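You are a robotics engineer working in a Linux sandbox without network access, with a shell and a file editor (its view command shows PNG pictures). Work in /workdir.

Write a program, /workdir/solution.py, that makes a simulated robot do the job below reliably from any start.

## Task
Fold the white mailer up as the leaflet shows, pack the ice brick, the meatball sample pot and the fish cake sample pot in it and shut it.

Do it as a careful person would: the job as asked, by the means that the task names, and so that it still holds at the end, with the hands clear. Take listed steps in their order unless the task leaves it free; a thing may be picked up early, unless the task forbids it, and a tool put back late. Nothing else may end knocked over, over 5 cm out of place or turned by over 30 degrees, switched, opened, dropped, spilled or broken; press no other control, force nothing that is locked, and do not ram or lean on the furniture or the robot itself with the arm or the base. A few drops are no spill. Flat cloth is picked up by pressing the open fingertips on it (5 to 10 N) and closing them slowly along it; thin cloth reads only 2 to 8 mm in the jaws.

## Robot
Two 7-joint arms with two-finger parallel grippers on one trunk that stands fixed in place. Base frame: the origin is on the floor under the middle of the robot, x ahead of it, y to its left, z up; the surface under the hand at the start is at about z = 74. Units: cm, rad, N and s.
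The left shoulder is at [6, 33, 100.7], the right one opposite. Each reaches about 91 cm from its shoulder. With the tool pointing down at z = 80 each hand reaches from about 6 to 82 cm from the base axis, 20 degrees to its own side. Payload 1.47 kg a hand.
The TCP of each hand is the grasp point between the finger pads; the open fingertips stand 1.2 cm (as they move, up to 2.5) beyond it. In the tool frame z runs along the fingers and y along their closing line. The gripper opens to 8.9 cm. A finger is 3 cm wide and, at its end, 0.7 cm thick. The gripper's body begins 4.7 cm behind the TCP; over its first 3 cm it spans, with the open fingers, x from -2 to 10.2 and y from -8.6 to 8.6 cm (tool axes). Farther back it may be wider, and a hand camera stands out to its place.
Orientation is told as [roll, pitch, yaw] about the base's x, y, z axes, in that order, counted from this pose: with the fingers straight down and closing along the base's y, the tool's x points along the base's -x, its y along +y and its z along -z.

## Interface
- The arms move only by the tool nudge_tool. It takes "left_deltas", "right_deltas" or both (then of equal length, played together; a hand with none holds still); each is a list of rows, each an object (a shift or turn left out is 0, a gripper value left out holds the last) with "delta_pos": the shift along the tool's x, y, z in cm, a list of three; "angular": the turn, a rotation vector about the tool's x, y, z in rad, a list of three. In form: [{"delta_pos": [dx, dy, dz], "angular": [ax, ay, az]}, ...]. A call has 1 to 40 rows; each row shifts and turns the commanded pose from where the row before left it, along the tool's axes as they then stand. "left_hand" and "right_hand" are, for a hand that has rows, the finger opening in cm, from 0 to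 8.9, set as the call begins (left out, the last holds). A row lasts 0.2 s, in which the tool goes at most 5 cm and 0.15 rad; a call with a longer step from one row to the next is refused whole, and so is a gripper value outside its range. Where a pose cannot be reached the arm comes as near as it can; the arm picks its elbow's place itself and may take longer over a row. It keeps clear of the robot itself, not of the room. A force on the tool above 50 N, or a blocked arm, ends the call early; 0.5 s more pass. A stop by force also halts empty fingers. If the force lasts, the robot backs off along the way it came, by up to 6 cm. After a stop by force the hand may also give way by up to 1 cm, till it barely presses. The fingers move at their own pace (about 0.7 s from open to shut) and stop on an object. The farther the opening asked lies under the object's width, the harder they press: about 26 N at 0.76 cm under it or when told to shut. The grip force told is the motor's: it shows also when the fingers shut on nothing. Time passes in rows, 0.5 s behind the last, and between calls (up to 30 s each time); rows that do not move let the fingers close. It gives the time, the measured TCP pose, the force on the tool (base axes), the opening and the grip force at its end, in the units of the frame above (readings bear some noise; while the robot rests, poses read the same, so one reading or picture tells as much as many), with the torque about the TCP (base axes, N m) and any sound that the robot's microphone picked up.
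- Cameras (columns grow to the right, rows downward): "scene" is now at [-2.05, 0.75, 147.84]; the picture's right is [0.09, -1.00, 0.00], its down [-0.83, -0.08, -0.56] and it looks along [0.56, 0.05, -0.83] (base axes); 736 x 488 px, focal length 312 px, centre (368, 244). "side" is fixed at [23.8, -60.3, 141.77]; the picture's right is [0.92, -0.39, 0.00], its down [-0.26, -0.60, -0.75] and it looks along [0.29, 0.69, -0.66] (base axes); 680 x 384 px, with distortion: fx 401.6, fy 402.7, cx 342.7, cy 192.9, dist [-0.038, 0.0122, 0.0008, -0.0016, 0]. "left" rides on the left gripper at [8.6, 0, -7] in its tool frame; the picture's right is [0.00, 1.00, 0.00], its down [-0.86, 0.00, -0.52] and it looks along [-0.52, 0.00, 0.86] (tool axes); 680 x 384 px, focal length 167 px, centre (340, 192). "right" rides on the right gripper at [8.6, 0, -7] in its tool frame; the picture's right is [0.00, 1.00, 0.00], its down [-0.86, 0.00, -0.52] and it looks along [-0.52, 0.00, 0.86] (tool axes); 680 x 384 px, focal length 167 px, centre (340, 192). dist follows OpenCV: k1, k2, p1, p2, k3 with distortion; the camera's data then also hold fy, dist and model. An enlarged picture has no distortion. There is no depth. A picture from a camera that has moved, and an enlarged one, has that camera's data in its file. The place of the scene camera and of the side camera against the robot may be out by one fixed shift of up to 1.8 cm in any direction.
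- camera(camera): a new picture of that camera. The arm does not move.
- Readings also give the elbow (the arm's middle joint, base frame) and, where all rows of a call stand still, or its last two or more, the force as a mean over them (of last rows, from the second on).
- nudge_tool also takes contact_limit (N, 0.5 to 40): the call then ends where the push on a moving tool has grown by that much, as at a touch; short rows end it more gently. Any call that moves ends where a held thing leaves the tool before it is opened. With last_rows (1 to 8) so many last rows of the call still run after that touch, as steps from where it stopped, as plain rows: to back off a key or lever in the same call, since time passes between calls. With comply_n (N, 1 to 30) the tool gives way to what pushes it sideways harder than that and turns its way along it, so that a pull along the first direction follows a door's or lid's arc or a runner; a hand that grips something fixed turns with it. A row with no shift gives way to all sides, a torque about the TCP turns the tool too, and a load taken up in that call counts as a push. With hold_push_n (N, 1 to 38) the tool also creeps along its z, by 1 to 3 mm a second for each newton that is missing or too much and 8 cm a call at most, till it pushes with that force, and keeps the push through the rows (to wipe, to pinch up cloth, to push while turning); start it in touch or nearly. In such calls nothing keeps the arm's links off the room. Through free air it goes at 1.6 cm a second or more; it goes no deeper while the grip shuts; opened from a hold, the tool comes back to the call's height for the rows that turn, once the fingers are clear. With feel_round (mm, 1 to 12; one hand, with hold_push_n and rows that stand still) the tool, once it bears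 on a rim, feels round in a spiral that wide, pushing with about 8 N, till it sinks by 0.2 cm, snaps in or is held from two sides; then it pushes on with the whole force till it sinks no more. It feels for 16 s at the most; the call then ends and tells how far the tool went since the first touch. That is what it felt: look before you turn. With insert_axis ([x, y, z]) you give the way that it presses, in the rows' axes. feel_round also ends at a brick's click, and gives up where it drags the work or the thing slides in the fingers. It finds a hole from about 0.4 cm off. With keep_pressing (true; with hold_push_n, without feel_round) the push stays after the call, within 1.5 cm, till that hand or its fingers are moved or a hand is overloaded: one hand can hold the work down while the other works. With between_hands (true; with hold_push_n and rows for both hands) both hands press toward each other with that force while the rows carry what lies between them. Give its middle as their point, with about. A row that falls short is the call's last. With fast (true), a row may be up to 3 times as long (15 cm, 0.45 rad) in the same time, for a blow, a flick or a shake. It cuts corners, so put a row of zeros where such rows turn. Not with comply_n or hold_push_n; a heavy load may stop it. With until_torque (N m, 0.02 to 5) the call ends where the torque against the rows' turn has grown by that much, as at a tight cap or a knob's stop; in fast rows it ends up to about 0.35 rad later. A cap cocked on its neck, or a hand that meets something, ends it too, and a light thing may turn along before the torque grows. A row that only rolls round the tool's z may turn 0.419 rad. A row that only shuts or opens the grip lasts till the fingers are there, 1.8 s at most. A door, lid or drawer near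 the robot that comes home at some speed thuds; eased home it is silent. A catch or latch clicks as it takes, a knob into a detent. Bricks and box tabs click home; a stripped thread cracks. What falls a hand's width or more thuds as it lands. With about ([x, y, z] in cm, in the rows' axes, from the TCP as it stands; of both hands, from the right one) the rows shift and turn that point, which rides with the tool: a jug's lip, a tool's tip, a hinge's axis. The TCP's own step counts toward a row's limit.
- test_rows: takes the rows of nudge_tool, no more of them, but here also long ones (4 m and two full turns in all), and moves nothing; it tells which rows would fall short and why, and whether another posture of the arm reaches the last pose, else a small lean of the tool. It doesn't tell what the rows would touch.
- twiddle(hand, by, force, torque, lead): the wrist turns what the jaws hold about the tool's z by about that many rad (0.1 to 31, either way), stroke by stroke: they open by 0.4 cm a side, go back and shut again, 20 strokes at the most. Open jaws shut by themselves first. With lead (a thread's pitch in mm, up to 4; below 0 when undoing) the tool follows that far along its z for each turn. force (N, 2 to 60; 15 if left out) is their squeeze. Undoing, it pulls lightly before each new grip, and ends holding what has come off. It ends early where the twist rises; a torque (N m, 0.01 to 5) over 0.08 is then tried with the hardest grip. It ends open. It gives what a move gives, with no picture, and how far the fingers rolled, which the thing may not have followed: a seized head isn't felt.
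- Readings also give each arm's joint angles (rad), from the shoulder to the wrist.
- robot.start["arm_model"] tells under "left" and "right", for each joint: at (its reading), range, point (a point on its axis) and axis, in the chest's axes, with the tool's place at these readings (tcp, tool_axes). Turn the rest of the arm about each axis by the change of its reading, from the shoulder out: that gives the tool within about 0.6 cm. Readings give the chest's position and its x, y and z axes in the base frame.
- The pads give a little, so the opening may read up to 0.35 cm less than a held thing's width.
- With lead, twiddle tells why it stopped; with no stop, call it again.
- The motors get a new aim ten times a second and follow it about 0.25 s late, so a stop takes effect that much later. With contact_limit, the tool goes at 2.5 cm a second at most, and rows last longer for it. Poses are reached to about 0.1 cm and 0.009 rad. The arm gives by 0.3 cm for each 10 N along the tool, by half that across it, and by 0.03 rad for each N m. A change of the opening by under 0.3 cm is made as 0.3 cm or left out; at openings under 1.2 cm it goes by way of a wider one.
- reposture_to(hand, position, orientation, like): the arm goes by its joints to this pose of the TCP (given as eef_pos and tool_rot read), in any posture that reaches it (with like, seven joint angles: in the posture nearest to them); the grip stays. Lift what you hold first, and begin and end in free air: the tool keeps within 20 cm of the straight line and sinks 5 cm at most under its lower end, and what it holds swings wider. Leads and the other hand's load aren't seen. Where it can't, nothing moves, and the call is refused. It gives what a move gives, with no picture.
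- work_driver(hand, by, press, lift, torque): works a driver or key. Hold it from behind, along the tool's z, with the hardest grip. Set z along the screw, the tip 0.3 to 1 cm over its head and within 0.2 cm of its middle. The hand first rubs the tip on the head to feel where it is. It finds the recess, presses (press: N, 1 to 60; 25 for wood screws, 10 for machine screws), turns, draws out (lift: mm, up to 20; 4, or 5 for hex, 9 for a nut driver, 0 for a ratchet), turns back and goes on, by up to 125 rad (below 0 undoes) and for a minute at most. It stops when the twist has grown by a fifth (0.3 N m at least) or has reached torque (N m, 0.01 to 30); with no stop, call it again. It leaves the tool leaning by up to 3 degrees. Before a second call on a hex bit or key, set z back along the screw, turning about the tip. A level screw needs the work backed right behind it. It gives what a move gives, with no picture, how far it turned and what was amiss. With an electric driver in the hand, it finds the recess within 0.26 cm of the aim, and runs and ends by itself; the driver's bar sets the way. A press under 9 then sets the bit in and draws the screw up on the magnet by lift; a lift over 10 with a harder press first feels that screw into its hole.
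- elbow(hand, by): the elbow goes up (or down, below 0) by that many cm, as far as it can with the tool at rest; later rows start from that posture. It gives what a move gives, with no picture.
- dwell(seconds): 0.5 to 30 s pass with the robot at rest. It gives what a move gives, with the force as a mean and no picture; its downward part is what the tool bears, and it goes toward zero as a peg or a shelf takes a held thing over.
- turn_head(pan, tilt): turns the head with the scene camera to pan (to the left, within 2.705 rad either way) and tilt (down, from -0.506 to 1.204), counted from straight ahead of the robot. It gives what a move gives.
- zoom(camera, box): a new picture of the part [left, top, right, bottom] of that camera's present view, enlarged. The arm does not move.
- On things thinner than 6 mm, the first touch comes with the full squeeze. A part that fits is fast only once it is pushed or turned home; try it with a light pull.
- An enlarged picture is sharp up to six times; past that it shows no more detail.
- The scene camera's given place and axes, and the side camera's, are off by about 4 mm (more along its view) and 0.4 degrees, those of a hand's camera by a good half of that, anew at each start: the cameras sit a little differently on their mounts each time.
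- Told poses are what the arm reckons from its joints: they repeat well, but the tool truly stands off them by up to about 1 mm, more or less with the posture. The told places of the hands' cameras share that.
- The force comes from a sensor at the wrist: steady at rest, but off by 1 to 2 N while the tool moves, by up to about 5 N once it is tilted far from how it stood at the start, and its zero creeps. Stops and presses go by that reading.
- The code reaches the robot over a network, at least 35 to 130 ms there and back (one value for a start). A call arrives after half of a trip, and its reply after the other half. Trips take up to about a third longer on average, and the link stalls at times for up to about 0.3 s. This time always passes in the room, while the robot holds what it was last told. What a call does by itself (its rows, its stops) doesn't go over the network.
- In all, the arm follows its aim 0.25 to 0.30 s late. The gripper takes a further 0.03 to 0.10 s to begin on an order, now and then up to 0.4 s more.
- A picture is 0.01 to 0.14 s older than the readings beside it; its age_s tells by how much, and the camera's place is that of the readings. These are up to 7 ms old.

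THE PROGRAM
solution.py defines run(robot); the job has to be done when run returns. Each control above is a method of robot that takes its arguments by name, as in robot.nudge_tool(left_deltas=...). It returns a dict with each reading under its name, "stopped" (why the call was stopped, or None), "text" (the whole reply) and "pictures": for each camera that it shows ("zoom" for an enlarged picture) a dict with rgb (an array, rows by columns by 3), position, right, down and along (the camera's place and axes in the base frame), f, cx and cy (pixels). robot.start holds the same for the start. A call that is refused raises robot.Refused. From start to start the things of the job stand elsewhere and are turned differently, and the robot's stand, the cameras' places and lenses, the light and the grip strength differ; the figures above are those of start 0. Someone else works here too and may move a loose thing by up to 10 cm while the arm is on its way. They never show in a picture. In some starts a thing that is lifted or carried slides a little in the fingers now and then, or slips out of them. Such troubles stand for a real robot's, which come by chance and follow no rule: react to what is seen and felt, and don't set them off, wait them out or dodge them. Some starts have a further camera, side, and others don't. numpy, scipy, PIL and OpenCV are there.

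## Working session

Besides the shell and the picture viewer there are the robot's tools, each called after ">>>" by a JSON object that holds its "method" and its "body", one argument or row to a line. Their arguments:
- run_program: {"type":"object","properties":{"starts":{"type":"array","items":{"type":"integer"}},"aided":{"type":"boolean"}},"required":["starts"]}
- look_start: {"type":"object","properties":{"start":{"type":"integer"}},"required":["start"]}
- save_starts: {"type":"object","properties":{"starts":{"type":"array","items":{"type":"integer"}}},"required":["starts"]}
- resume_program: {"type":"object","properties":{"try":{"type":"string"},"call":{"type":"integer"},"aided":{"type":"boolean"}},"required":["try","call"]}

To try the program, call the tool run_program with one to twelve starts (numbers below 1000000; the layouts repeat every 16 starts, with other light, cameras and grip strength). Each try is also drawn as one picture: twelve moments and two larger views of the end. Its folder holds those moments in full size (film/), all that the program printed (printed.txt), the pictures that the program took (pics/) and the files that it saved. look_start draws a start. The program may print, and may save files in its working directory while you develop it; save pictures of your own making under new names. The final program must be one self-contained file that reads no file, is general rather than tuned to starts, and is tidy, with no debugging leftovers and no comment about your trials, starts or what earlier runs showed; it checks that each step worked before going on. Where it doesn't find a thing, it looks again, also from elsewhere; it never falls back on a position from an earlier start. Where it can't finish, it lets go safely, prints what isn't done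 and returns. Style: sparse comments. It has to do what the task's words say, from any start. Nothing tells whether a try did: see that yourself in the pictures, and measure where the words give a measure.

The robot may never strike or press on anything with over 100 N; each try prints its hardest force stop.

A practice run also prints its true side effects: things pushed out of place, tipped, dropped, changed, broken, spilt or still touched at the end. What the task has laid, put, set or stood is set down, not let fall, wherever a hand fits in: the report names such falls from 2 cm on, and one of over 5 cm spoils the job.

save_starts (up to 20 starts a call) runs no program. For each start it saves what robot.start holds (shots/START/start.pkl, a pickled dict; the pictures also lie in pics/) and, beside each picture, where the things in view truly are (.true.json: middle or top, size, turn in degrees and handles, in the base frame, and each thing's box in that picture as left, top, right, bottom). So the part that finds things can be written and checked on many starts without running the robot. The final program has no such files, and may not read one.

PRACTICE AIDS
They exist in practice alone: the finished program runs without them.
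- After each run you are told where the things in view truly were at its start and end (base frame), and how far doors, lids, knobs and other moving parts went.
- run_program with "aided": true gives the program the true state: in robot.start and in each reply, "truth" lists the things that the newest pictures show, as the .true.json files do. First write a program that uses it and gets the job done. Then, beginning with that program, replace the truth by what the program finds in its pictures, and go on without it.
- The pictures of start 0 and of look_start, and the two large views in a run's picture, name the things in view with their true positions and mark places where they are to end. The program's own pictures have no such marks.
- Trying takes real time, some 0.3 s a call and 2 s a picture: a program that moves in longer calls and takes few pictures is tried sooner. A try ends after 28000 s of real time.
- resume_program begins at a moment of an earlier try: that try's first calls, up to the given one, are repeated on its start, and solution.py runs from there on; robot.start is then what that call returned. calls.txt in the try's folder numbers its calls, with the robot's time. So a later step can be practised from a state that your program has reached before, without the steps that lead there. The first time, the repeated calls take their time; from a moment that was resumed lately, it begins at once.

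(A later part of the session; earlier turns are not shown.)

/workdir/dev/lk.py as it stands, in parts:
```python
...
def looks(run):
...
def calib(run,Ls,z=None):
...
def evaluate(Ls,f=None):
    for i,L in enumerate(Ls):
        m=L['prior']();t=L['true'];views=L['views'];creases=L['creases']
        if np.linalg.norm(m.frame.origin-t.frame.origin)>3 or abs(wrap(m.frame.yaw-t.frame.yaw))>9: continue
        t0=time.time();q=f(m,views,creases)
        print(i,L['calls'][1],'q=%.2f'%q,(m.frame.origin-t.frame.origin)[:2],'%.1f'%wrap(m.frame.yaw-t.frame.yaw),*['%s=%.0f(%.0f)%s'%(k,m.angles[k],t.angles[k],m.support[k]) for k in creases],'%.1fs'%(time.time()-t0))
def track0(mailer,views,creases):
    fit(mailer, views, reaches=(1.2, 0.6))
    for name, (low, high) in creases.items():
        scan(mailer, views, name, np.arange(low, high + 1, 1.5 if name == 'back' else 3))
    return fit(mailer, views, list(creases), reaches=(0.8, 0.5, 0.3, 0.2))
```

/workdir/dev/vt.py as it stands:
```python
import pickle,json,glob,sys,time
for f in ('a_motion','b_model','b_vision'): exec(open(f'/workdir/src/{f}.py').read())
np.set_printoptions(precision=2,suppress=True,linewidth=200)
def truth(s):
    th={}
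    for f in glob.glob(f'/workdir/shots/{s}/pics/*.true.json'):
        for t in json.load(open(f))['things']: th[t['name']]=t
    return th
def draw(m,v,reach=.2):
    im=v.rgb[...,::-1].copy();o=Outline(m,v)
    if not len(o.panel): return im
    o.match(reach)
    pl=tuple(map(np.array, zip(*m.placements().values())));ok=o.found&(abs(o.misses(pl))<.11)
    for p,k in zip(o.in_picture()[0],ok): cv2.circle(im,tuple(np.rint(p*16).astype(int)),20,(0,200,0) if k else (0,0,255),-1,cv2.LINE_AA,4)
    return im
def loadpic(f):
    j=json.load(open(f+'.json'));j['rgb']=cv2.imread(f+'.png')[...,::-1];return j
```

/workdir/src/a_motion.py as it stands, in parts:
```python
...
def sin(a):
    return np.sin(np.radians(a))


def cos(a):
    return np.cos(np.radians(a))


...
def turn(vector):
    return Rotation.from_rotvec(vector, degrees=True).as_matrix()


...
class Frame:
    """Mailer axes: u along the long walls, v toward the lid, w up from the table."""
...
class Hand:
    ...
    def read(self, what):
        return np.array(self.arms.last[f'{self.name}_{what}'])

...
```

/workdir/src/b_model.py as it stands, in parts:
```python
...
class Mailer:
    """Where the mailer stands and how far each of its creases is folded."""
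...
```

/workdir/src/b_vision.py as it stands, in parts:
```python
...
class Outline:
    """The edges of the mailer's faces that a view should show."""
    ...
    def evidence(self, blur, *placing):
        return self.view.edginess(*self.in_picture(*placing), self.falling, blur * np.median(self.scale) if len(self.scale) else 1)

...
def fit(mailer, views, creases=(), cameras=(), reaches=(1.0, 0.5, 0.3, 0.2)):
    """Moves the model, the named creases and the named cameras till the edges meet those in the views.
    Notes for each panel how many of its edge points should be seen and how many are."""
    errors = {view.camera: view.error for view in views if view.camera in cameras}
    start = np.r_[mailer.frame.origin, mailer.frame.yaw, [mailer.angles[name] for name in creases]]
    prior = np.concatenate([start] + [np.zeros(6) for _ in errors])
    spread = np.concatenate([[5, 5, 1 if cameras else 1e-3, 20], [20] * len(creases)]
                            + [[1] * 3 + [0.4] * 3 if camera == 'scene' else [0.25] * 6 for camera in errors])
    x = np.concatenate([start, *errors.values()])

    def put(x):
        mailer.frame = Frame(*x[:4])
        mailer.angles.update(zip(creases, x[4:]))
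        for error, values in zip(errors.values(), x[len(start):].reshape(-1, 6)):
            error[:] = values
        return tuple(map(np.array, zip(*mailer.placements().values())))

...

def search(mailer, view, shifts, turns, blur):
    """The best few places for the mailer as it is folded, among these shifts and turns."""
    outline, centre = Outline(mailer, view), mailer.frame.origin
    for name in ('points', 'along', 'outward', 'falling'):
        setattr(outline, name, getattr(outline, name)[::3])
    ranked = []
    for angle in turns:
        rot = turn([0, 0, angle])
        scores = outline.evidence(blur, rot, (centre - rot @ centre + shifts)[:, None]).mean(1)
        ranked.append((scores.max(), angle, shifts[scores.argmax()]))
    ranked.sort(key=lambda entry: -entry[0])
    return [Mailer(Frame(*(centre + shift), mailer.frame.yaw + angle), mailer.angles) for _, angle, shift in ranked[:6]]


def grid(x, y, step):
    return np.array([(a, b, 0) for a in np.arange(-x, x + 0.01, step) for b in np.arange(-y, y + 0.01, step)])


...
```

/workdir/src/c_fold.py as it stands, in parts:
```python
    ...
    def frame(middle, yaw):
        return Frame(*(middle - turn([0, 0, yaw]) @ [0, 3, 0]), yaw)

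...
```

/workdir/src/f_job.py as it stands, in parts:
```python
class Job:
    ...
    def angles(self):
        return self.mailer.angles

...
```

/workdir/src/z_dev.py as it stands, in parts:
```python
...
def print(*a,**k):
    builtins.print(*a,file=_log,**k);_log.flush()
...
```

View /tmp/a.png

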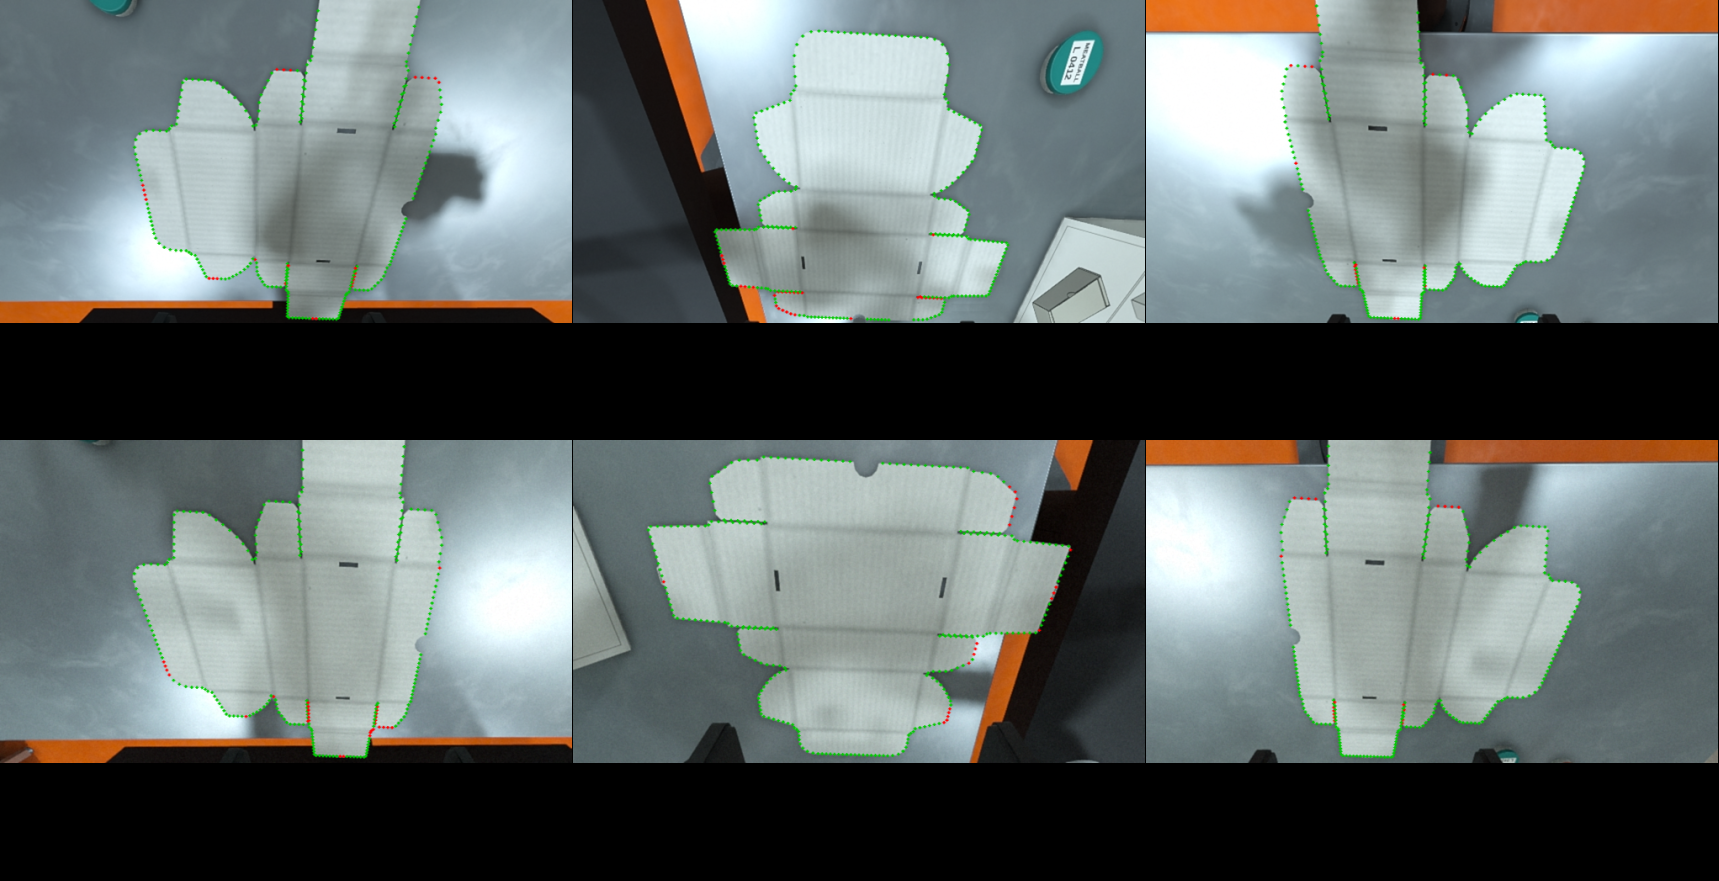

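```bash
cd /workdir && cat > /tmp/ed.py <<'EOF'
def sub(s, a, b, n=1):
    assert s.count(a) >= 1, a
    return s.replace(a, b) if n == 0 else s.replace(a, b, n)
p='src/b_vision.py'; s=open(p).read()
s=sub(s,'''    start = np.r_[mailer.frame.origin, mailer.frame.yaw, [mailer''','''    start = np.r_[mailer.frame.origin[:2], mailer.frame.yaw, [mailer''')
s=sub(s,"[[5, 5, 1 if cameras else 1e-3, 20], [20]","[[5, 5, 20], [20]")
s=sub(s,'''        mailer.frame = Frame(*x[:4])
        mailer.angles.update(zip(creases, x[4:]))''','''        mailer.frame = Frame(*x[:2], mailer.frame.origin[2], x[2])
        mailer.angles.update(zip(creases, x[3:]))''')
i=s.index('def search'); j=s.index('def grid')
s=s[:i]+'''def search(mailer, views, shifts, turns):
    """The best few places for the mailer as it is folded, among these shifts and turns."""
    outlines, centre = [Outline(mailer, view) for view in views], mailer.frame.origin
    for outline in outlines:
        for name in ('points', 'along', 'outward', 'falling'):
            setattr(outline, name, getattr(outline, name)[::3])
    ranked = []
    for angle in turns:
        rot = turn([0, 0, angle])
        scores = sum(outline.evidence(0.8, rot, (centre - rot @ centre + shifts)[:, None]).sum(1) for outline in outlines)
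        ranked.append((scores.max(), angle, shifts[scores.argmax()]))
    ranked.sort(key=lambda entry: -entry[0])
    return [Mailer(Frame(*(centre + shift), mailer.frame.yaw + angle), mailer.angles) for _, angle, shift in ranked[:6]]


'''+s[j:]
open(p,'w').write(s)
EOF
python3 /tmp/ed.py; cat > /tmp/k.py <<'EOF'
exec(open('/workdir/dev/lk.py').read())
Ls=looks('064')
m,vs,err=calib('064',Ls,74.0)
for L in Ls[4:]:
    for v in L['views']: v.error=err[v.camera]
    o,y,an=L['before'];o[2]=74
evaluate(Ls[4:],track0)
rng=np.random.default_rng(0)
for i,L in enumerate(Ls):
    if i<4: continue
    out=[]
    for r in (1.5,3,6,10):
        m=L['prior']();a=rng.uniform(0,360);t=L['true'].frame
        m.angles.update({k:L['true'].angles[k]+rng.normal()*2 for k in L['creases']})
        m.frame=Frame(*(t.origin[:2]+r*np.array([cos(a),sin(a)])),74,t.yaw+rng.normal()*r*1.5);m0=Mailer(m.frame,m.angles)
        q=track0(m,L['views'],L['creases']);e=np.linalg.norm((m.frame.origin-t.origin)[:2])
        pl=search(m0,L['views'],grid(13.5,13.5,1.5),np.arange(-40,41,5))
        b=max(pl,key=lambda p:fit(p,L['views'],reaches=(1.5,1,.6,.4)));q2=track0(b,L['views'],L['creases'])
        out.append('%.2f/%.1f>%.2f/%.1f'%(q,e,q2,np.linalg.norm((b.frame.origin-t.origin)[:2])))
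    print(i,len(L['views']),*out)
EOF
python3 /tmp/k.py
```

```text
calib 0.9212513484358145 [40.07  0.   74.  ] -2.4116095897912726 [39.9  0.  74.2] {'scene': array([ 0.6 , -0.5 ,  0.6 , -0.48,  0.07,  0.18]), 'left': array([ 0.15, -0.3 , -0.14,  0.03,  0.1 ,  0.28]), 'right': array([-0.06,  0.09,  0.47, -0.15,  0.03, -0.01])}
0 108 q=0.89 [ 0.23 -0.08] 0.1 back=67(67)(2, 2) lid=0(1)(3, 4) tuck=3(1)(32, 32) 0.2s
1 116 q=0.92 [0.17 0.02] -0.1 back=82(82)(0, 2) lid=1(1)(1, 4) tuck=2(1)(31, 32) 0.2s
2 124 q=0.79 [ 0.2  -0.07] -0.0 back=88(88)(0, 2) lid=-0(1)(1, 4) tuck=2(1)(0, 0) 0.2s
3 145 q=0.79 [ 0.19 -0.1 ] -0.1 back=74(75)(2, 2) front=78(78)(26, 26) 0.2s
4 161 q=0.70 [ 0.17 -0.1 ] 0.1 back=74(74)(31, 36) front=77(76)(26, 26) 0.5s
5 169 q=0.72 [ 0.2  -0.03] 0.5 back=74(74)(29, 34) 0.2s
6 182 q=0.70 [ 0.26 -0.  ] 0.5 ('back ear', 1)=92(93)(20, 25) ('front ear', 1)=93(94)(17, 18) 0.5s
7 189 q=0.67 [ 0.23 -0.05] 0.4 back=80(80)(31, 44) front=79(78)(25, 26) 0.4s
8 200 q=0.58 [ 0.06 -0.06] 0.7 back=79(80)(3, 42) 0.2s
9 216 q=0.59 [ 0.07 -0.03] 1.0 ('back ear', -1)=92(92)(23, 25) ('front ear', -1)=91(92)(17, 18) 0.5s
10 234 q=0.56 [ 0.16 -0.08] 0.5 ('outer', -1)=42(41)(28, 36) back=89(88)(15, 50) 0.4s
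11 267 q=0.64 [ 0.18 -0.07] 0.7 back=89(88)(14, 51) front=92(90)(69, 128) ('outer', -1)=88(90)(39, 43) 0.4s
12 275 q=0.73 [ 0.22 -0.04] 0.7 back=89(89)(16, 50) 0.2s
13 286 q=0.66 [0.2 0. ] 1.0 ('outer', 1)=43(42)(13, 33) back=89(89)(14, 50) 0.4s
14 318 q=0.59 [ 0.17 -0.14] 0.9 back=89(89)(19, 51) front=92(91)(68, 123) ('outer', 1)=92(90)(34, 43) 0.4s
15 344 q=0.52 [ 0.04 -0.06] 1.1 0.1s
16 353 q=0.72 [-0.02  0.05] 0.8 0.1s
4 1 0.89/0.2>0.89/0.2 0.09/2.8>0.89/0.2 0.10/5.9>0.89/0.2 0.08/9.6>0.89/0.2
5 1 0.92/0.2>0.92/0.2 0.20/3.1>0.92/0.2 0.13/6.3>0.92/0.2 0.07/9.7>0.92/0.2
6 1 0.94/0.2>0.94/0.2 0.14/2.7>0.94/0.2 0.08/5.6>0.79/0.2 0.12/9.8>0.79/0.2
7 1 0.89/0.2>0.79/0.2 0.20/1.9>0.79/0.2 0.19/5.0>0.79/0.2 0.09/9.0>0.79/0.2
8 3 0.68/0.2>0.70/0.2 0.11/2.7>0.70/0.2 0.09/6.3>0.70/0.2 0.12/9.4>0.70/0.2
9 2 0.72/0.2>0.72/0.2 0.16/2.8>0.16/14.6 0.10/6.3>0.72/0.2 0.12/9.6>0.19/8.0
10 2 0.17/1.5>0.70/0.3 0.13/3.3>0.70/0.3 0.31/4.9>0.70/0.3 0.14/9.9>0.70/0.3
11 3 0.67/0.2>0.67/0.2 0.15/3.0>0.67/0.2 0.12/5.4>0.67/0.2 0.11/9.8>0.67/0.2
12 2 0.20/0.8>0.58/0.1 0.19/2.9>0.58/0.1 0.12/5.9>0.57/0.1 0.16/10.7>0.57/0.1
13 2 0.58/0.1>0.59/0.1 0.23/1.7>0.59/0.1 0.14/5.5>0.59/0.1 0.14/10.1>0.59/0.1
14 2 0.56/0.2>0.56/0.2 0.26/3.6>0.55/0.2 0.21/5.4>0.55/0.2 0.26/9.3>0.56/0.2
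15 3 0.64/0.2>0.64/0.2 0.33/1.6>0.64/0.2 0.16/5.7>0.64/0.2 0.15/10.7>0.63/0.2
16 2 0.51/0.2>0.72/0.2 0.18/4.0>0.72/0.2 0.14/6.2>0.72/0.2 0.13/10.2>0.73/0.2
17 2 0.15/1.7>0.66/0.2 0.25/2.3>0.66/0.2 0.15/5.7>0.66/0.2 0.14/9.5>0.66/0.2
18 3 0.58/0.2>0.59/0.2 0.27/2.1>0.59/0.2 0.18/7.1>0.59/0.2 0.12/10.3>0.59/0.2
19 3 0.53/0.1>0.52/0.1 0.18/2.3>0.52/0.1 0.13/5.8>0.52/0.1 0.16/10.1>0.52/0.1
20 2 0.40/0.9>0.72/0.1 0.31/2.3>0.72/0.1 0.14/6.1>0.72/0.1 0.20/10.1>0.72/0.1
```

```bash
cd /workdir && wc -l src/* && cat src/a_motion.py src/b_model.py
```

```text
  222 src/a_motion.py
   66 src/b_model.py
  203 src/b_vision.py
  127 src/b_zeyes.py
  325 src/c_fold.py
   30 src/d_pack.py
  125 src/e_shut.py
  311 src/f_job.py
  109 src/z_dev.py
 1518 total
"""Folds a roll-end mailer, packs it and shuts it. Units: cm, N, degrees unless named otherwise."""
import copy
import re

import numpy as np
import cv2
from scipy import ndimage, optimize, spatial
from scipy.spatial.transform import Rotation

UP = np.array([0., 0., 1.])
AHEAD = np.array([1., 0., 0.])
DOWN = np.diag([-1., 1., -1.])
STIFFNESS = 22.  # of the arm, N/cm
TIP = 2.43      # shut fingertips beyond the TCP
CARD = 0.28


class Trouble(Exception):
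    pass


class Slipped(Trouble):
    pass


def sin(a):
    return np.sin(np.radians(a))


def cos(a):
    return np.cos(np.radians(a))


def wrap(a, low=-180):
    return (a - low) % 360 + low


def heading(d):
    return np.degrees(np.arctan2(d[1], d[0]))


def unit(v):
    return np.asarray(v, float) / np.linalg.norm(v)


def turn(vector):
    return Rotation.from_rotvec(vector, degrees=True).as_matrix()


def reach(width):
    """How far the fingertips stand beyond the TCP at this opening."""
    return np.sqrt(5.5 ** 2 - (width / 2 - 0.9) ** 2) - 2.99


# A pose is [x, y, z of the shut fingertips, yaw, lean about x, lean about y].
def axes(pose):
    return turn([pose[4], pose[5], 0]) @ turn([0, 0, pose[3]]) @ DOWN


def as_pose(point, rot, at, near_yaw):
    axis = np.cross(rot[:, 2], UP)
    lean = axis / max(np.linalg.norm(axis), 1e-9) * np.degrees(np.arccos(np.clip(-rot[2, 2], -1, 1)))
    yaw = wrap(heading(-(turn(-lean) @ rot)[:, 0]), near_yaw - 180)
    return np.r_[point - rot @ np.subtract(at, (0, 0, TIP)), yaw, lean[:2]]


def tcp(pose):
    return pose[:3] - TIP * axes(pose)[:, 2]


def shifted(pose, by):
    return pose + np.r_[by, 0, 0, 0]


class Frame:
    """Mailer axes: u along the long walls, v toward the lid, w up from the table."""

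    def __init__(self, x, y, z, yaw):
        self.origin = np.array([x, y, z], float)
        self.yaw = yaw
        self.axes = turn([0, 0, yaw])
        self.u, self.v = self.axes[:, 0], self.axes[:, 1]

    def __call__(self, u, v, w=0.):
        return self.origin + self.axes @ [u, v, w]

    def local(self, point):
        return (np.asarray(point) - self.origin) @ self.axes


class Hand:
    def __init__(self, arms, name, side):
        self.arms, self.name, self.side = arms, name, side
        self.shoulder = np.array([6, 33 * side, 100.7])
        self.goal = self.rest = np.array([0, 0, 0, 150. * side, 0, 0])
        self.zero = np.zeros(3)

    def read(self, what):
        return np.array(self.arms.last[f'{self.name}_{what}'])

    @property
    def load(self):
        return self.read('contact_force') - self.zero

    def tare(self):
        self.zero = self.read('contact_force')

    @property
    def width(self):
        return float(self.read('width'))

    def measured(self):
        rot = Rotation.from_euler('xyz', self.read('tool_rot')).as_matrix() @ DOWN
        return as_pose(self.read('eef_pos'), rot, (0, 0, 0), self.goal[3])

    def pose(self, point, camera, lean=(0, 0, 0), at=(0, 0, TIP), roll=0):
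        """The pose that puts the tool's point `at` on `point`, with the hand camera on the side
        `camera`, the wrist leaning toward `lean` by that vector's length, and a roll about the tool's x."""
        yaw = self.side * wrap(self.side * (heading(camera) - 180), -30)
        rot = axes(np.r_[0, 0, 0, yaw, np.cross(UP, lean)[:2]]) @ turn([roll, 0, 0])
        return as_pose(point, rot, at, yaw)

    def press(self, way, newtons, travel):
        """Creeps along `way` till it pushes with that force. Returns False if nothing is met."""
        gone = 0.
        while gone < travel:
            missing = newtons + self.load @ way
            if abs(missing) < 0.6 + 0.08 * newtons:
                return True
            step = np.clip(missing / STIFFNESS, -0.5, 0.6) + 0.1 * (missing > newtons - 0.6)
            self.by(way * step, step=0.3, settle=2)
            gone += max(step, 0.05)
        return False

    def go(self, *poses, **options):
        return self.arms.move({self: poses}, **options)

    def by(self, *shifts, **options):
        return self.go(*[shifted(self.goal, s) for s in np.cumsum(shifts, axis=0)], **options)

    def home(self):
        """Goes by the joints to an upright posture beside the work, with the wrist in mid range."""
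        self.goal = np.array([38, 38 * self.side, self.arms.table + 28, 150 * self.side, 0, 0], float)
        self.arms.note(self.arms.robot.reposture_to(
            hand=self.name, position=tcp(self.goal).tolist(), orientation=[0, 0, float(np.radians(self.goal[3]))],
            like=[-0.15, -0.35, 0, 2.1, 0, 1.4, -0.6]))

    def grip(self, width, rows=4):
        return self.go(self.goal, width=width, settle=rows - 1)


class Arms:
    def __init__(self, robot):
        self.robot = robot
        self.last = dict(robot.start)
        self.table = 74.
        self.left, self.right = Hand(self, 'left', 1), Hand(self, 'right', -1)
        self.hands = (self.left, self.right)
        for hand in self.hands:
            hand.goal = hand.measured()

    def on(self, side):
        return self.left if side > 0 else self.right

    def note(self, reply):
        self.last.update(reply)
        return reply

    def dwell(self, seconds):
        self.note(self.robot.dwell(seconds=seconds))

    def move(self, paths, step=4.5, width=None, settle=0, carrying=False, **options):
        """Plays the hands' paths together, in rows of at most `step`. Returns False at a touch that was watched for."""
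        poses = interpolate(paths, step, settle)
        while len(next(iter(poses.values()))):
            call = {f'{hand.name}_deltas': rows([hand.goal] + path[:40]) for hand, path in poses.items()}
            if width is not None:
                call.update({f'{hand.name}_hand': float(width) for hand in paths})
                width = None
            reply = self.note(self.robot.nudge_tool(**call, **options))
            why = reply['stopped'] or next((line for line in reply['text'].split('\n') if 'as far as' in line), None)
            if not why:
                for hand, path in poses.items():
                    hand.goal = hand.measured() if 'hold_push_n' in options else path[:40][-1]
                poses = {hand: path[40:] for hand, path in poses.items()}
                continue
            goals = {hand: hand.goal for hand in self.hands}
            for hand in self.hands:
                hand.goal = hand.measured()
            if 'contact_limit' in options and 'left the tool' not in why and 'as far as' not in why:
                print('touch', why[:90])
                return False
            if 'left the tool' not in why:
                raise Trouble(f'a move ended early: {why}')
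            if carrying:
                raise Slipped(why)
            print('resumed', why[:40])
            # Card that was touched by both fingers counts as held: go on from where the call ended.
            done = max(int(re.search(r'row (\d+)', why).group(1)) - 1, 0)
            poses = interpolate({hand: poses[hand][done:] if hand in poses else [goals[hand]] for hand in self.hands}, 4.5, 0)
        return True


def interpolate(paths, step, settle):
    poses = {hand: [hand.goal] for hand in paths}
    for i in range(max(map(len, paths.values()))):
        legs = {hand: (poses[hand][-1], path[min(i, len(path) - 1)]) for hand, path in paths.items()}
        count = 1
        for a, b in legs.values():
            swing = np.linalg.norm(b[4:] - a[4:])
            count = max(count, (np.linalg.norm(b[:3] - a[:3]) + 0.043 * swing) / step,
                        (abs(b[3] - a[3]) + swing) / min(8.3, 2 + 4 * step))
        count = int(np.ceil(count - 1e-6))
        for hand, (a, b) in legs.items():
            poses[hand] += [a + (b - a) * k / count for k in range(1, count + 1)]
    return {hand: path[1:] + path[-1:] * settle for hand, path in poses.items()}


def rows(poses):
    return [{'delta_pos': ((tcp(b) - tcp(a)) @ axes(a)).tolist(),
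             'angular': Rotation.from_matrix(axes(a).T @ axes(b)).as_rotvec().tolist()}
            for a, b in zip(poses, poses[1:])]


def mirrored(half):
    return half + [(-u, v) for u, v in reversed(half)]


def blank_panels():
    """Each panel of the flat blank: its parent, the way it points, its crease's distance and its outline."""
    panels = {
        'floor': (None, (0, 0), 0, mirrored([(9.33, -5.15), (9.33, 5.15)])),
        'front': ('floor', (0, -1), 5.15, mirrored([(1.1, -10.44), (9.1, -10.44), (9.1, -5.15)])),
        'back': ('floor', (0, 1), 5.15, mirrored([(9.1, 5.15), (9.1, 10.45)])),
        'lid': ('back', (0, 1), 10.45, mirrored([(8.3, 10.45), (8.3, 20.41)])),
        'tuck': ('lid', (0, 1), 20.41, mirrored([(7.75, 20.41), (7.75, 22.7), (7.57, 23.6), (7.08, 24.35), (6.33, 24.85), (5.45, 25.02)]))}
    ear = [(9, 5.45), (13.4, 5.45), (13.8, 5.85), (13.8, 8.68), (11.3, 10.1), (9, 10.22)]
    sided = {
        'front ear': ('front', 9, [(u, -v) for u, v in ear]),
        'back ear': ('back', 9, ear),
        'wing': ('lid', 8.17, [(8.17, 10.65), (9.2, 10.95), (10.4, 11.8), (11.5, 13.1), (12.6, 14.9), (12.6, 18.15), (8.17, 19.65)]),
        'outer': ('floor', 9.33, [(9.33, -5.27), (14.64, -5.27), (14.64, 5.27), (9.33, 5.27)]),
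        'top': ('outer', 14.64, [(14.64, -4.87), (15.32, -4.85), (15.32, 4.85), (14.64, 4.87)]),
        'inner': ('top', 15.32, [(15.32, -4.85), (20.47, -4.58), (20.47, 4.58), (15.32, 4.85)])}
    for s in (1, -1):
        for name, (parent, crease, outline) in sided.items():
            panels[name, s] = (parent if parent in panels else (parent, s), (s, 0), crease, [(s * u, v) for u, v in outline])
    return panels


PANELS = blank_panels()


class Mailer:
    """Where the mailer stands and how far each of its creases is folded."""

    def __init__(self, frame, angles=None):
        self.frame = frame
        self.angles = dict(angles or dict.fromkeys(PANELS, 0.))

    def placements(self):
        """For each panel, the turn and shift that take its flat (u, v, 0) to its mid-plane in the base frame."""
        placed = {None: (self.frame.axes, self.frame(0, 0, CARD / 2))}
        for name, (parent, way, crease, _) in PANELS.items():
            rot, shift = placed[parent]
            fold = turn(np.array([way[1], -way[0], 0.]) * self.angles[name])
            pivot = np.array([*way, 0.]) * crease
            placed[name] = rot @ fold, shift + rot @ (pivot - fold @ pivot)
        del placed[None]
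        return placed

    def corners(self):
        return np.vstack([np.array(PANELS[name][3]) @ rot[:, :2].T + shift for name, (rot, shift) in self.placements().items()])

    def surface(self):
        flat = grid(21, 25.2, 0.7)
        return np.vstack([flat[within(PANELS[name][3], flat[:, :2], 0.3)] @ rot.T + shift for name, (rot, shift) in self.placements().items()])


class Thing:
    def __init__(self, name, hues, width, length, height):
        self.name, self.hues, self.width, self.length, self.height = name, hues, width, length, height


BRICK = Thing('ice brick', (195, 235), 5.2, 7.5, 2.0)
MEATBALL = Thing('meatball sample pot', (140, 190), 4.6, 4.6, 2.2)
FISH_CAKE = Thing('fish cake sample pot', (8, 45), 4.6, 4.6, 2.2)
THINGS = (BRICK, MEATBALL, FISH_CAKE)
```

```bash
cd /workdir && cat src/b_vision.py src/b_zeyes.py
```

```text
class View:
    """A picture and its camera. `error` is the camera's true shift and turn, in its own axes."""

    def __init__(self, camera, picture, error):
        self.camera, self.error = camera, error
        self.rgb = np.ascontiguousarray(picture['rgb'], np.uint8)
        self.told = np.array(picture['position']), np.array([picture[k] for k in ('right', 'down', 'along')])
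        self.f, self.centre = picture['f'], np.array([picture['cx'], picture['cy']]) - 0.5
        self.size = np.array(self.rgb.shape[1::-1])
        self.grey = cv2.GaussianBlur(self.rgb.mean(2).astype(np.float32), (0, 0), 0.9)
        self.slopes = {}

    @property
    def position(self):
        return self.told[0] + self.error[:3] @ self.told[1]

    @property
    def axes(self):
        return turn(self.error[3:]) @ self.told[1]

    def project(self, points):
        d = (points - self.position) @ self.axes.T
        return self.centre + self.f * d[..., :2] / np.maximum(d[..., 2:], 1)

    def scale(self, points):
        return self.f / np.maximum((points - self.position) @ self.axes[2], 1)

    def on_level(self, pixels, z):
        rays = np.concatenate([(pixels - self.centre) / self.f, np.ones(pixels.shape[:-1] + (1,))], -1) @ self.axes
        return self.position + rays * (z - self.position[2]) / np.minimum(rays[..., 2:], -1e-3)

    def shows(self, pixels, margin=3):
        return np.all((pixels > margin) & (pixels < self.size - 1 - margin), -1)

    def edginess(self, pixels, normals, falling, blur):
        """From -1 to 1: how clearly an edge crosses `normals`; where `falling`, it has to go from bright to dark."""
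        blur = max(round(blur), 1)
        if blur not in self.slopes:
            soft = cv2.GaussianBlur(np.log(self.grey + 20), (0, 0), blur)
            slope = np.stack(np.gradient(soft)[::-1], -1) * blur
            self.slopes[blur] = slope / (np.linalg.norm(slope, axis=-1, keepdims=True) + 0.04)
        at = np.clip(np.rint(pixels).astype(int), 0, self.size - 1)
        slope = self.slopes[blur][at[..., 1], at[..., 0]]
        fall = -(slope * normals).sum(-1)
        size = np.linalg.norm(slope, axis=-1) + 1e-6
        return np.where(falling, fall, 2 * fall ** 2 / size - size) * self.shows(pixels)


def within(outline, points, margin=0.):
    """Whether the points lie in the convex outline, grown by `margin`."""
    corners = np.array(outline)
    return (points @ sides(corners).T - (corners * sides(corners)).sum(1)).max(-1) < margin


def sides(corners):
    along = np.roll(corners, -1, 0) - corners
    normals = along[:, ::-1] * [1, -1] / np.linalg.norm(along, axis=1, keepdims=True)
    return normals * np.sign(((corners - corners.mean(0)) * normals).sum(1, keepdims=True))


def rim_samples():
    """Points round every panel: panel, flat place, outward normal, and the panel beyond if it is a crease."""
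    samples = []
    for i, (*_, outline) in enumerate(PANELS.values()):
        corners = np.array(outline)
        for a, b, normal in zip(corners, np.roll(corners, -1, 0), sides(corners)):
            count = int(np.linalg.norm(b - a) / 0.6)
            for point in a + (b - a) * (np.arange(count)[:, None] + 0.5) / max(count, 1):
                beyond = [j for j, (*_, other) in enumerate(PANELS.values()) if j != i and within(other, point + normal * 0.05)]
                if abs(point[0]) > 1.2 or point[1] > -10:
                    samples.append((i, (*point, 0), (*normal, 0), beyond[0] if beyond else -1))
    return [np.array(column) for column in zip(*samples)]


PANEL, FLAT, NORMAL, BEYOND = rim_samples()


class Outline:
    """The edges of the mailer's faces that a view should show."""

    def __init__(self, mailer, view):
        self.view = view
        rots, shifts = map(np.array, zip(*mailer.placements().values()))
        eyes = np.einsum('pij,pi->pj', rots, view.position - shifts)
        facing = np.sign(eyes[:, 2])
        flat = FLAT + (NORMAL * (BEYOND >= 0)[:, None] + UP * facing[PANEL, None]) * CARD / 2
        points = np.einsum('nij,nj->ni', rots[PANEL], flat) + shifts[PANEL]
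        seen = (BEYOND < 0) | (facing[PANEL] < 0) & (facing[BEYOND] > 0)
        seen &= (np.abs(eyes[:, 2]) > 0.12 * np.linalg.norm(eyes, axis=1))[PANEL] & view.shows(view.project(points))
        for j, (*_, outline) in enumerate(PANELS.values()):
            local = (points - shifts[j]) @ rots[j]
            part = local[:, 2:] / (local[:, 2:] - eyes[j, 2])
            seen &= ~((part[:, 0] > 0) & (part[:, 0] < 1) & (PANEL != j) & (BEYOND != j)
                      & within(outline, (local + (eyes[j] - local) * part)[:, :2], 0.15))
        self.panel, self.flat, self.points = PANEL[seen], flat[seen], points[seen]
        self.outward = np.einsum('nij,nj->ni', rots[self.panel], NORMAL[seen])
        self.along = np.cross(self.outward, rots[self.panel, :, 2])
        self.scale = view.scale(self.points)
        # Card is brighter than its own cut edge, and from the head flat card is brighter than the table.
        rays = view.position - self.points
        cut = (self.outward * rays).sum(1) / np.linalg.norm(rays, axis=1) * CARD * self.scale
        self.falling = (BEYOND[seen] < 0) & (cut > 1) | (rots[self.panel, 2, 2] > 0.9) & (view.camera == 'scene')

    def in_picture(self, rot=np.eye(3), shift=0):
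        pixels, ahead, out = (self.view.project((self.points + d * 0.1) @ rot.T + shift) for d in (0, self.along, self.outward))
        normals = (ahead - pixels)[..., ::-1] * [1, -1]
        normals *= np.sign(((out - pixels) * normals).sum(-1, keepdims=True)) / (np.linalg.norm(normals, axis=-1, keepdims=True) + 1e-9)
        return pixels, normals

    def evidence(self, blur, *placing):
        return self.view.edginess(*self.in_picture(*placing), self.falling, blur * np.median(self.scale) if len(self.scale) else 1)

    def match(self, reach):
        """Looks up to `reach` across each edge for a step in brightness."""
        pixels, self.normals = self.in_picture()
        span = np.maximum(self.scale * reach, 2.5)[:, None]
        steps = np.arange(-int(span.max(initial=0)) - 3, int(span.max(initial=0)) + 4)
        line = pixels[:, None] + self.normals[:, None] * steps[:, None]
        profile = sum(ndimage.map_coordinates(self.view.grey, (line + self.normals[:, None, ::-1] * [k, -k]).T[::-1], order=1, mode='nearest').T
                      for k in (-1.5, 0, 1.5))
        fall = profile[:, :-2] - profile[:, 2:]
        fall = np.where(self.falling[:, None], fall, np.abs(fall))
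        strength = np.minimum(fall / (np.maximum(profile[:, :-2], profile[:, 2:]) + 30), 0.2)[:, 1:-1]
        peak = (fall[:, 1:-1] >= fall[:, :-2]) & (fall[:, 1:-1] > fall[:, 2:]) & (strength > 0.035) & (np.abs(steps[2:-2]) <= span)
        best = np.argmax(peak * strength * np.exp(-(steps[2:-2] / span) ** 2), 1)
        row = np.arange(len(best))
        a, b, c = (fall[row, best + k] for k in range(3))
        self.found = peak[row, best]
        self.target = pixels + self.normals * (steps[2 + best] + 0.5 * (a - c) / np.minimum(a - 2 * b + c, -1e-6))[:, None]

    def misses(self, placements):
        rots, shifts = placements
        points = np.einsum('nij,nj->ni', rots[self.panel], self.flat) + shifts[self.panel]
        return np.where(self.found, ((self.view.project(points) - self.target) * self.normals).sum(1) / self.scale, 0)


def fit(mailer, views, creases=(), cameras=(), reaches=(1.0, 0.5, 0.3, 0.2)):
    """Moves the model, the named creases and the named cameras till the edges meet those in the views.
    Notes for each panel how many of its edge points should be seen and how many are."""
    errors = {view.camera: view.error for view in views if view.camera in cameras}
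    start = np.r_[mailer.frame.origin[:2], mailer.frame.yaw, [mailer.angles[name] for name in creases]]
    prior = np.concatenate([start] + [np.zeros(6) for _ in errors])
    spread = np.concatenate([[5, 5, 20], [20] * len(creases)]
                            + [[1] * 3 + [0.4] * 3 if camera == 'scene' else [0.25] * 6 for camera in errors])
    x = np.concatenate([start, *errors.values()])

    def put(x):
        mailer.frame = Frame(*x[:2], mailer.frame.origin[2], x[2])
        mailer.angles.update(zip(creases, x[3:]))
        for error, values in zip(errors.values(), x[len(start):].reshape(-1, 6)):
            error[:] = values
        return tuple(map(np.array, zip(*mailer.placements().values())))

    def misses(x):
        placements = put(x)
        return np.concatenate([outline.misses(placements) for outline in outlines])

    for reach in reaches:
        outlines = [Outline(mailer, view) for view in views]
        for outline in outlines:
            outline.match(reach)
        miss = misses(x)
        slope = np.array([(misses(x + d) - miss) / 0.01 for d in np.eye(len(x)) * 0.01]).T
        change = np.zeros(len(x))
        for tolerance in np.geomspace(reach, reach / 5, 6):
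            weight = 1 / (1 + ((miss + slope @ change) / tolerance) ** 2) ** 2 / 0.1 ** 2
            change = -np.linalg.solve(slope.T * weight @ slope + np.diag(spread ** -2.), slope.T * weight @ miss + (x - prior) / spread ** 2)
        x = x + change
        put(x)
    met = (np.abs(misses(x)) < 0.11) & np.concatenate([outline.found for outline in outlines])
    panel = np.concatenate([outline.panel for outline in outlines])
    mailer.support = {name: (int(met[panel == i].sum()), int((panel == i).sum())) for i, name in enumerate(PANELS)}
    return met.sum() / max(len(met), 50)


def search(mailer, views, shifts, turns):
    """The best few places for the mailer as it is folded, among these shifts and turns."""
    outlines, centre = [Outline(mailer, view) for view in views], mailer.frame.origin
    for outline in outlines:
        for name in ('points', 'along', 'outward', 'falling'):
            setattr(outline, name, getattr(outline, name)[::3])
    ranked = []
    for angle in turns:
        rot = turn([0, 0, angle])
        scores = sum(outline.evidence(0.8, rot, (centre - rot @ centre + shifts)[:, None]).sum(1) for outline in outlines)
        ranked.append((scores.max(), angle, shifts[scores.argmax()]))
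    ranked.sort(key=lambda entry: -entry[0])
    return [Mailer(Frame(*(centre + shift), mailer.frame.yaw + angle), mailer.angles) for _, angle, shift in ranked[:6]]


def grid(x, y, step):
    return np.array([(a, b, 0) for a in np.arange(-x, x + 0.01, step) for b in np.arange(-y, y + 0.01, step)])


def scan(mailer, views, crease, angles):
    """Sets one crease to the angle that the views bear out best."""
    def score(angle):
        mailer.angles[crease] = angle
        return sum((Outline(mailer, view).evidence(0.2) - 0.3).sum() for view in views)

    mailer.angles[crease] = max([mailer.angles[crease], *angles], key=score)


def solid(thing):
    """Points round the coloured part of a thing that stands on the origin with its length along x."""
    radius, low = (0.5, 0.2) if thing is BRICK else (thing.width / 2, 1.6)
    ways = np.array([(cos(a), sin(a)) for a in np.arange(7.5, 360, 15)])
    ring = ways * radius + np.sign(ways) * (np.array([thing.length, thing.width]) / 2 - radius)
    return np.array([(*point, z) for point in ring for z in (low, thing.height)])


def sightings(thing, view, level):
    """Patches of the thing's colour and shape: how well each fits, where it stands, and its long axis."""
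    hue, saturation, value = np.moveaxis(cv2.cvtColor(cv2.blur(view.rgb, (2, 2)).astype(np.float32) / 255, cv2.COLOR_RGB2HSV), -1, 0)
    mask = ((hue > thing.hues[0]) & (hue < thing.hues[1]) & (saturation > 0.45) & (value > 0.12)).astype(np.uint8)
    ways = np.array([(cos(a), sin(a)) for a in range(0, 360, 10)]).T
    shape, found = solid(thing), []
    for contour in cv2.findContours(cv2.morphologyEx(mask, cv2.MORPH_CLOSE, np.ones((3, 3))), cv2.RETR_EXTERNAL, cv2.CHAIN_APPROX_SIMPLE)[0]:
        hull = cv2.convexHull(contour)[:, 0] - 0.5
        flat = view.on_level(hull, level + thing.height)[:, :2].astype(np.float32)
        if len(hull) < 5 or not 0.3 < cv2.contourArea(flat) / (thing.width * thing.length) < 2.5:
            continue
        centre, (a, b), angle = cv2.minAreaRect(flat)
        scale = view.scale(np.array([*centre, level]))

        def misses(x):
            pixels = view.project(shape @ turn([0, 0, x[2]]).T + [*x[:2], level])
            return ((pixels @ ways).max(0) - (hull @ ways).max(0) - 0.5) / scale

        best = min((optimize.least_squares(misses, [*centre, yaw], loss='cauchy', f_scale=0.15, x_scale=[1, 1, 15])
                    for yaw in ((angle, angle + 90) if thing is BRICK else (0,))), key=lambda result: result.cost)
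        found.append((np.abs(best.fun).mean(), np.array([*best.x[:2], level]), turn([0, 0, wrap(2 * best.x[2]) / 2]) @ AHEAD))
    return sorted((entry for entry in found if entry[0] < 0.45), key=lambda entry: entry[0])


def table_top(mailer, views):
    """The points of a 1 cm grid that lie on the bare table round the blank."""
    points = grid(50, 70, 1).reshape(101, 141, 3) + [60, 0, mailer.frame.origin[2]]
    local = mailer.frame.local(points)[..., :2]
    blank = np.any([within(outline, local, 1) for *_, outline in PANELS.values()], 0)
    ring = ndimage.binary_dilation(blank, iterations=4) & ~blank
    top = np.zeros(blank.shape, bool)
    for view in views:
        pixels = view.project(points)
        shown = view.shows(pixels)
        if (ring & shown).sum() < 100:
            continue
        colour = np.log(cv2.remap(cv2.blur(view.rgb, (3, 3)), pixels.astype(np.float32), None, cv2.INTER_LINEAR) + 5.)
        colour -= np.median(colour[ring & shown], 0)
        light = colour.mean(-1)
        alike = shown & (np.ptp(colour, axis=-1) < 0.22) & (light > -0.7) & (light < 0.45)
        labels, _ = ndimage.label(ndimage.binary_opening(alike & (ndimage.morphological_gradient(light, 2) < 0.2), iterations=2))
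        top |= np.isin(labels, labels[ring & (labels > 0)])
    return points[top]


class Eyes:
    def __init__(self, arms):
        self.arms = arms
        self.errors = {camera: np.zeros(6) for camera in ('scene', 'left', 'right')}
        self.mounts = {}

    def carrier(self, camera):
        if camera == 'scene':
            return np.zeros(3), np.eye(3)
        pose = getattr(self.arms, camera).measured()
        return tcp(pose), axes(pose)

    def whole(self, camera):
        view = View(camera, self.arms.note(self.arms.robot.camera(camera=camera))['pictures'][camera], self.errors[camera])
        place, rot = self.carrier(camera)
        self.mounts[camera] = view, (view.told[0] - place) @ rot, view.told[1] @ rot
        return view

    def close(self, camera, points):
        """An enlarged picture that holds these points."""
        view, offset, way = self.mounts[camera]
        place, rot = self.carrier(camera)
        view = copy.copy(view)
        view.told = place + rot @ offset, way @ rot.T
        pixels = view.project(points)
        low, high = np.clip(pixels.min(0), 0, view.size - 60), np.clip(pixels.max(0), 0, view.size)
        box = [int(n) for n in (*low, *np.maximum(high, low + 60))]
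        return View(camera, self.arms.note(self.arms.robot.zoom(camera=camera, box=box))['pictures']['zoom'], self.errors[camera])

    def round(self, mailer, camera, margin=3):
        return self.close(camera, (mailer.corners()[:, None] + grid(margin, margin, 2 * margin)).reshape(-1, 3))

    def seek(self, mailer, view, reach, turns):
        """Searches a wide view for the mailer as it is folded."""
        places = search(mailer, view, grid(reach, reach, 1.5), turns, 0.8)
        mailer.frame = max(places, key=lambda place: fit(place, [view], reaches=(1.5, 1, 0.6, 0.4))).frame

    def track(self, mailer, creases, cameras):
        """Measures the mailer's place, and each of `creases` within its range of angles."""
        for again in (False, True):
            if again:
                self.seek(mailer, self.whole('scene'), 15, np.arange(-45, 46, 5))
            views = [self.round(mailer, camera) for camera in cameras]
            fit(mailer, views, reaches=(1.2, 0.6))
            for name, (low, high) in creases.items():
                scan(mailer, views, name, np.arange(low, high + 1, 1.5 if name == 'back' else 3))
            if fit(mailer, views, list(creases), reaches=(0.8, 0.5, 0.3, 0.2)) > 0.4:
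                return
        raise Trouble('the mailer is not to be seen')

    def calibrate(self, mailer):
        """Views of the flat blank from opposite sides tell how each camera sits on its mount."""
        for _ in range(3):
            self.track(mailer, {}, ['scene'])
            before, views = mailer.corners(), []
            for hand in self.arms.hands:
                for camera in (AHEAD, np.cross(UP, AHEAD) * hand.side, -AHEAD):
                    hand.go(hand.pose(mailer.frame(0, 4, 22) + [0, 4 * hand.side, 0], camera), width=8.9)
                    self.arms.dwell(0.5)
                    views.append(self.round(mailer, hand.name, 1.5))
                hand.home()
            views.append(self.round(mailer, 'scene'))
            if fit(mailer, views[-1:]) > 0.5 and np.abs(mailer.corners() - before).max() < 0.2:
                fit(mailer, views, cameras=self.errors, reaches=(1, 0.6, 0.4, 0.3, 0.2))
                self.arms.table = mailer.frame.origin[2]
                return
        raise Trouble('the blank does not lie still')

    def spot(self, thing, views, level, near, span):
        """Where the thing stands, no more than `span` in x and y from `near`, and its long axis; or None."""
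        found = [entry for view in views for entry in sightings(thing, view, level) if np.all(np.abs(entry[1] - near)[:2] < span)]
        return min(found, key=lambda entry: entry[0])[1:] if found else None
```

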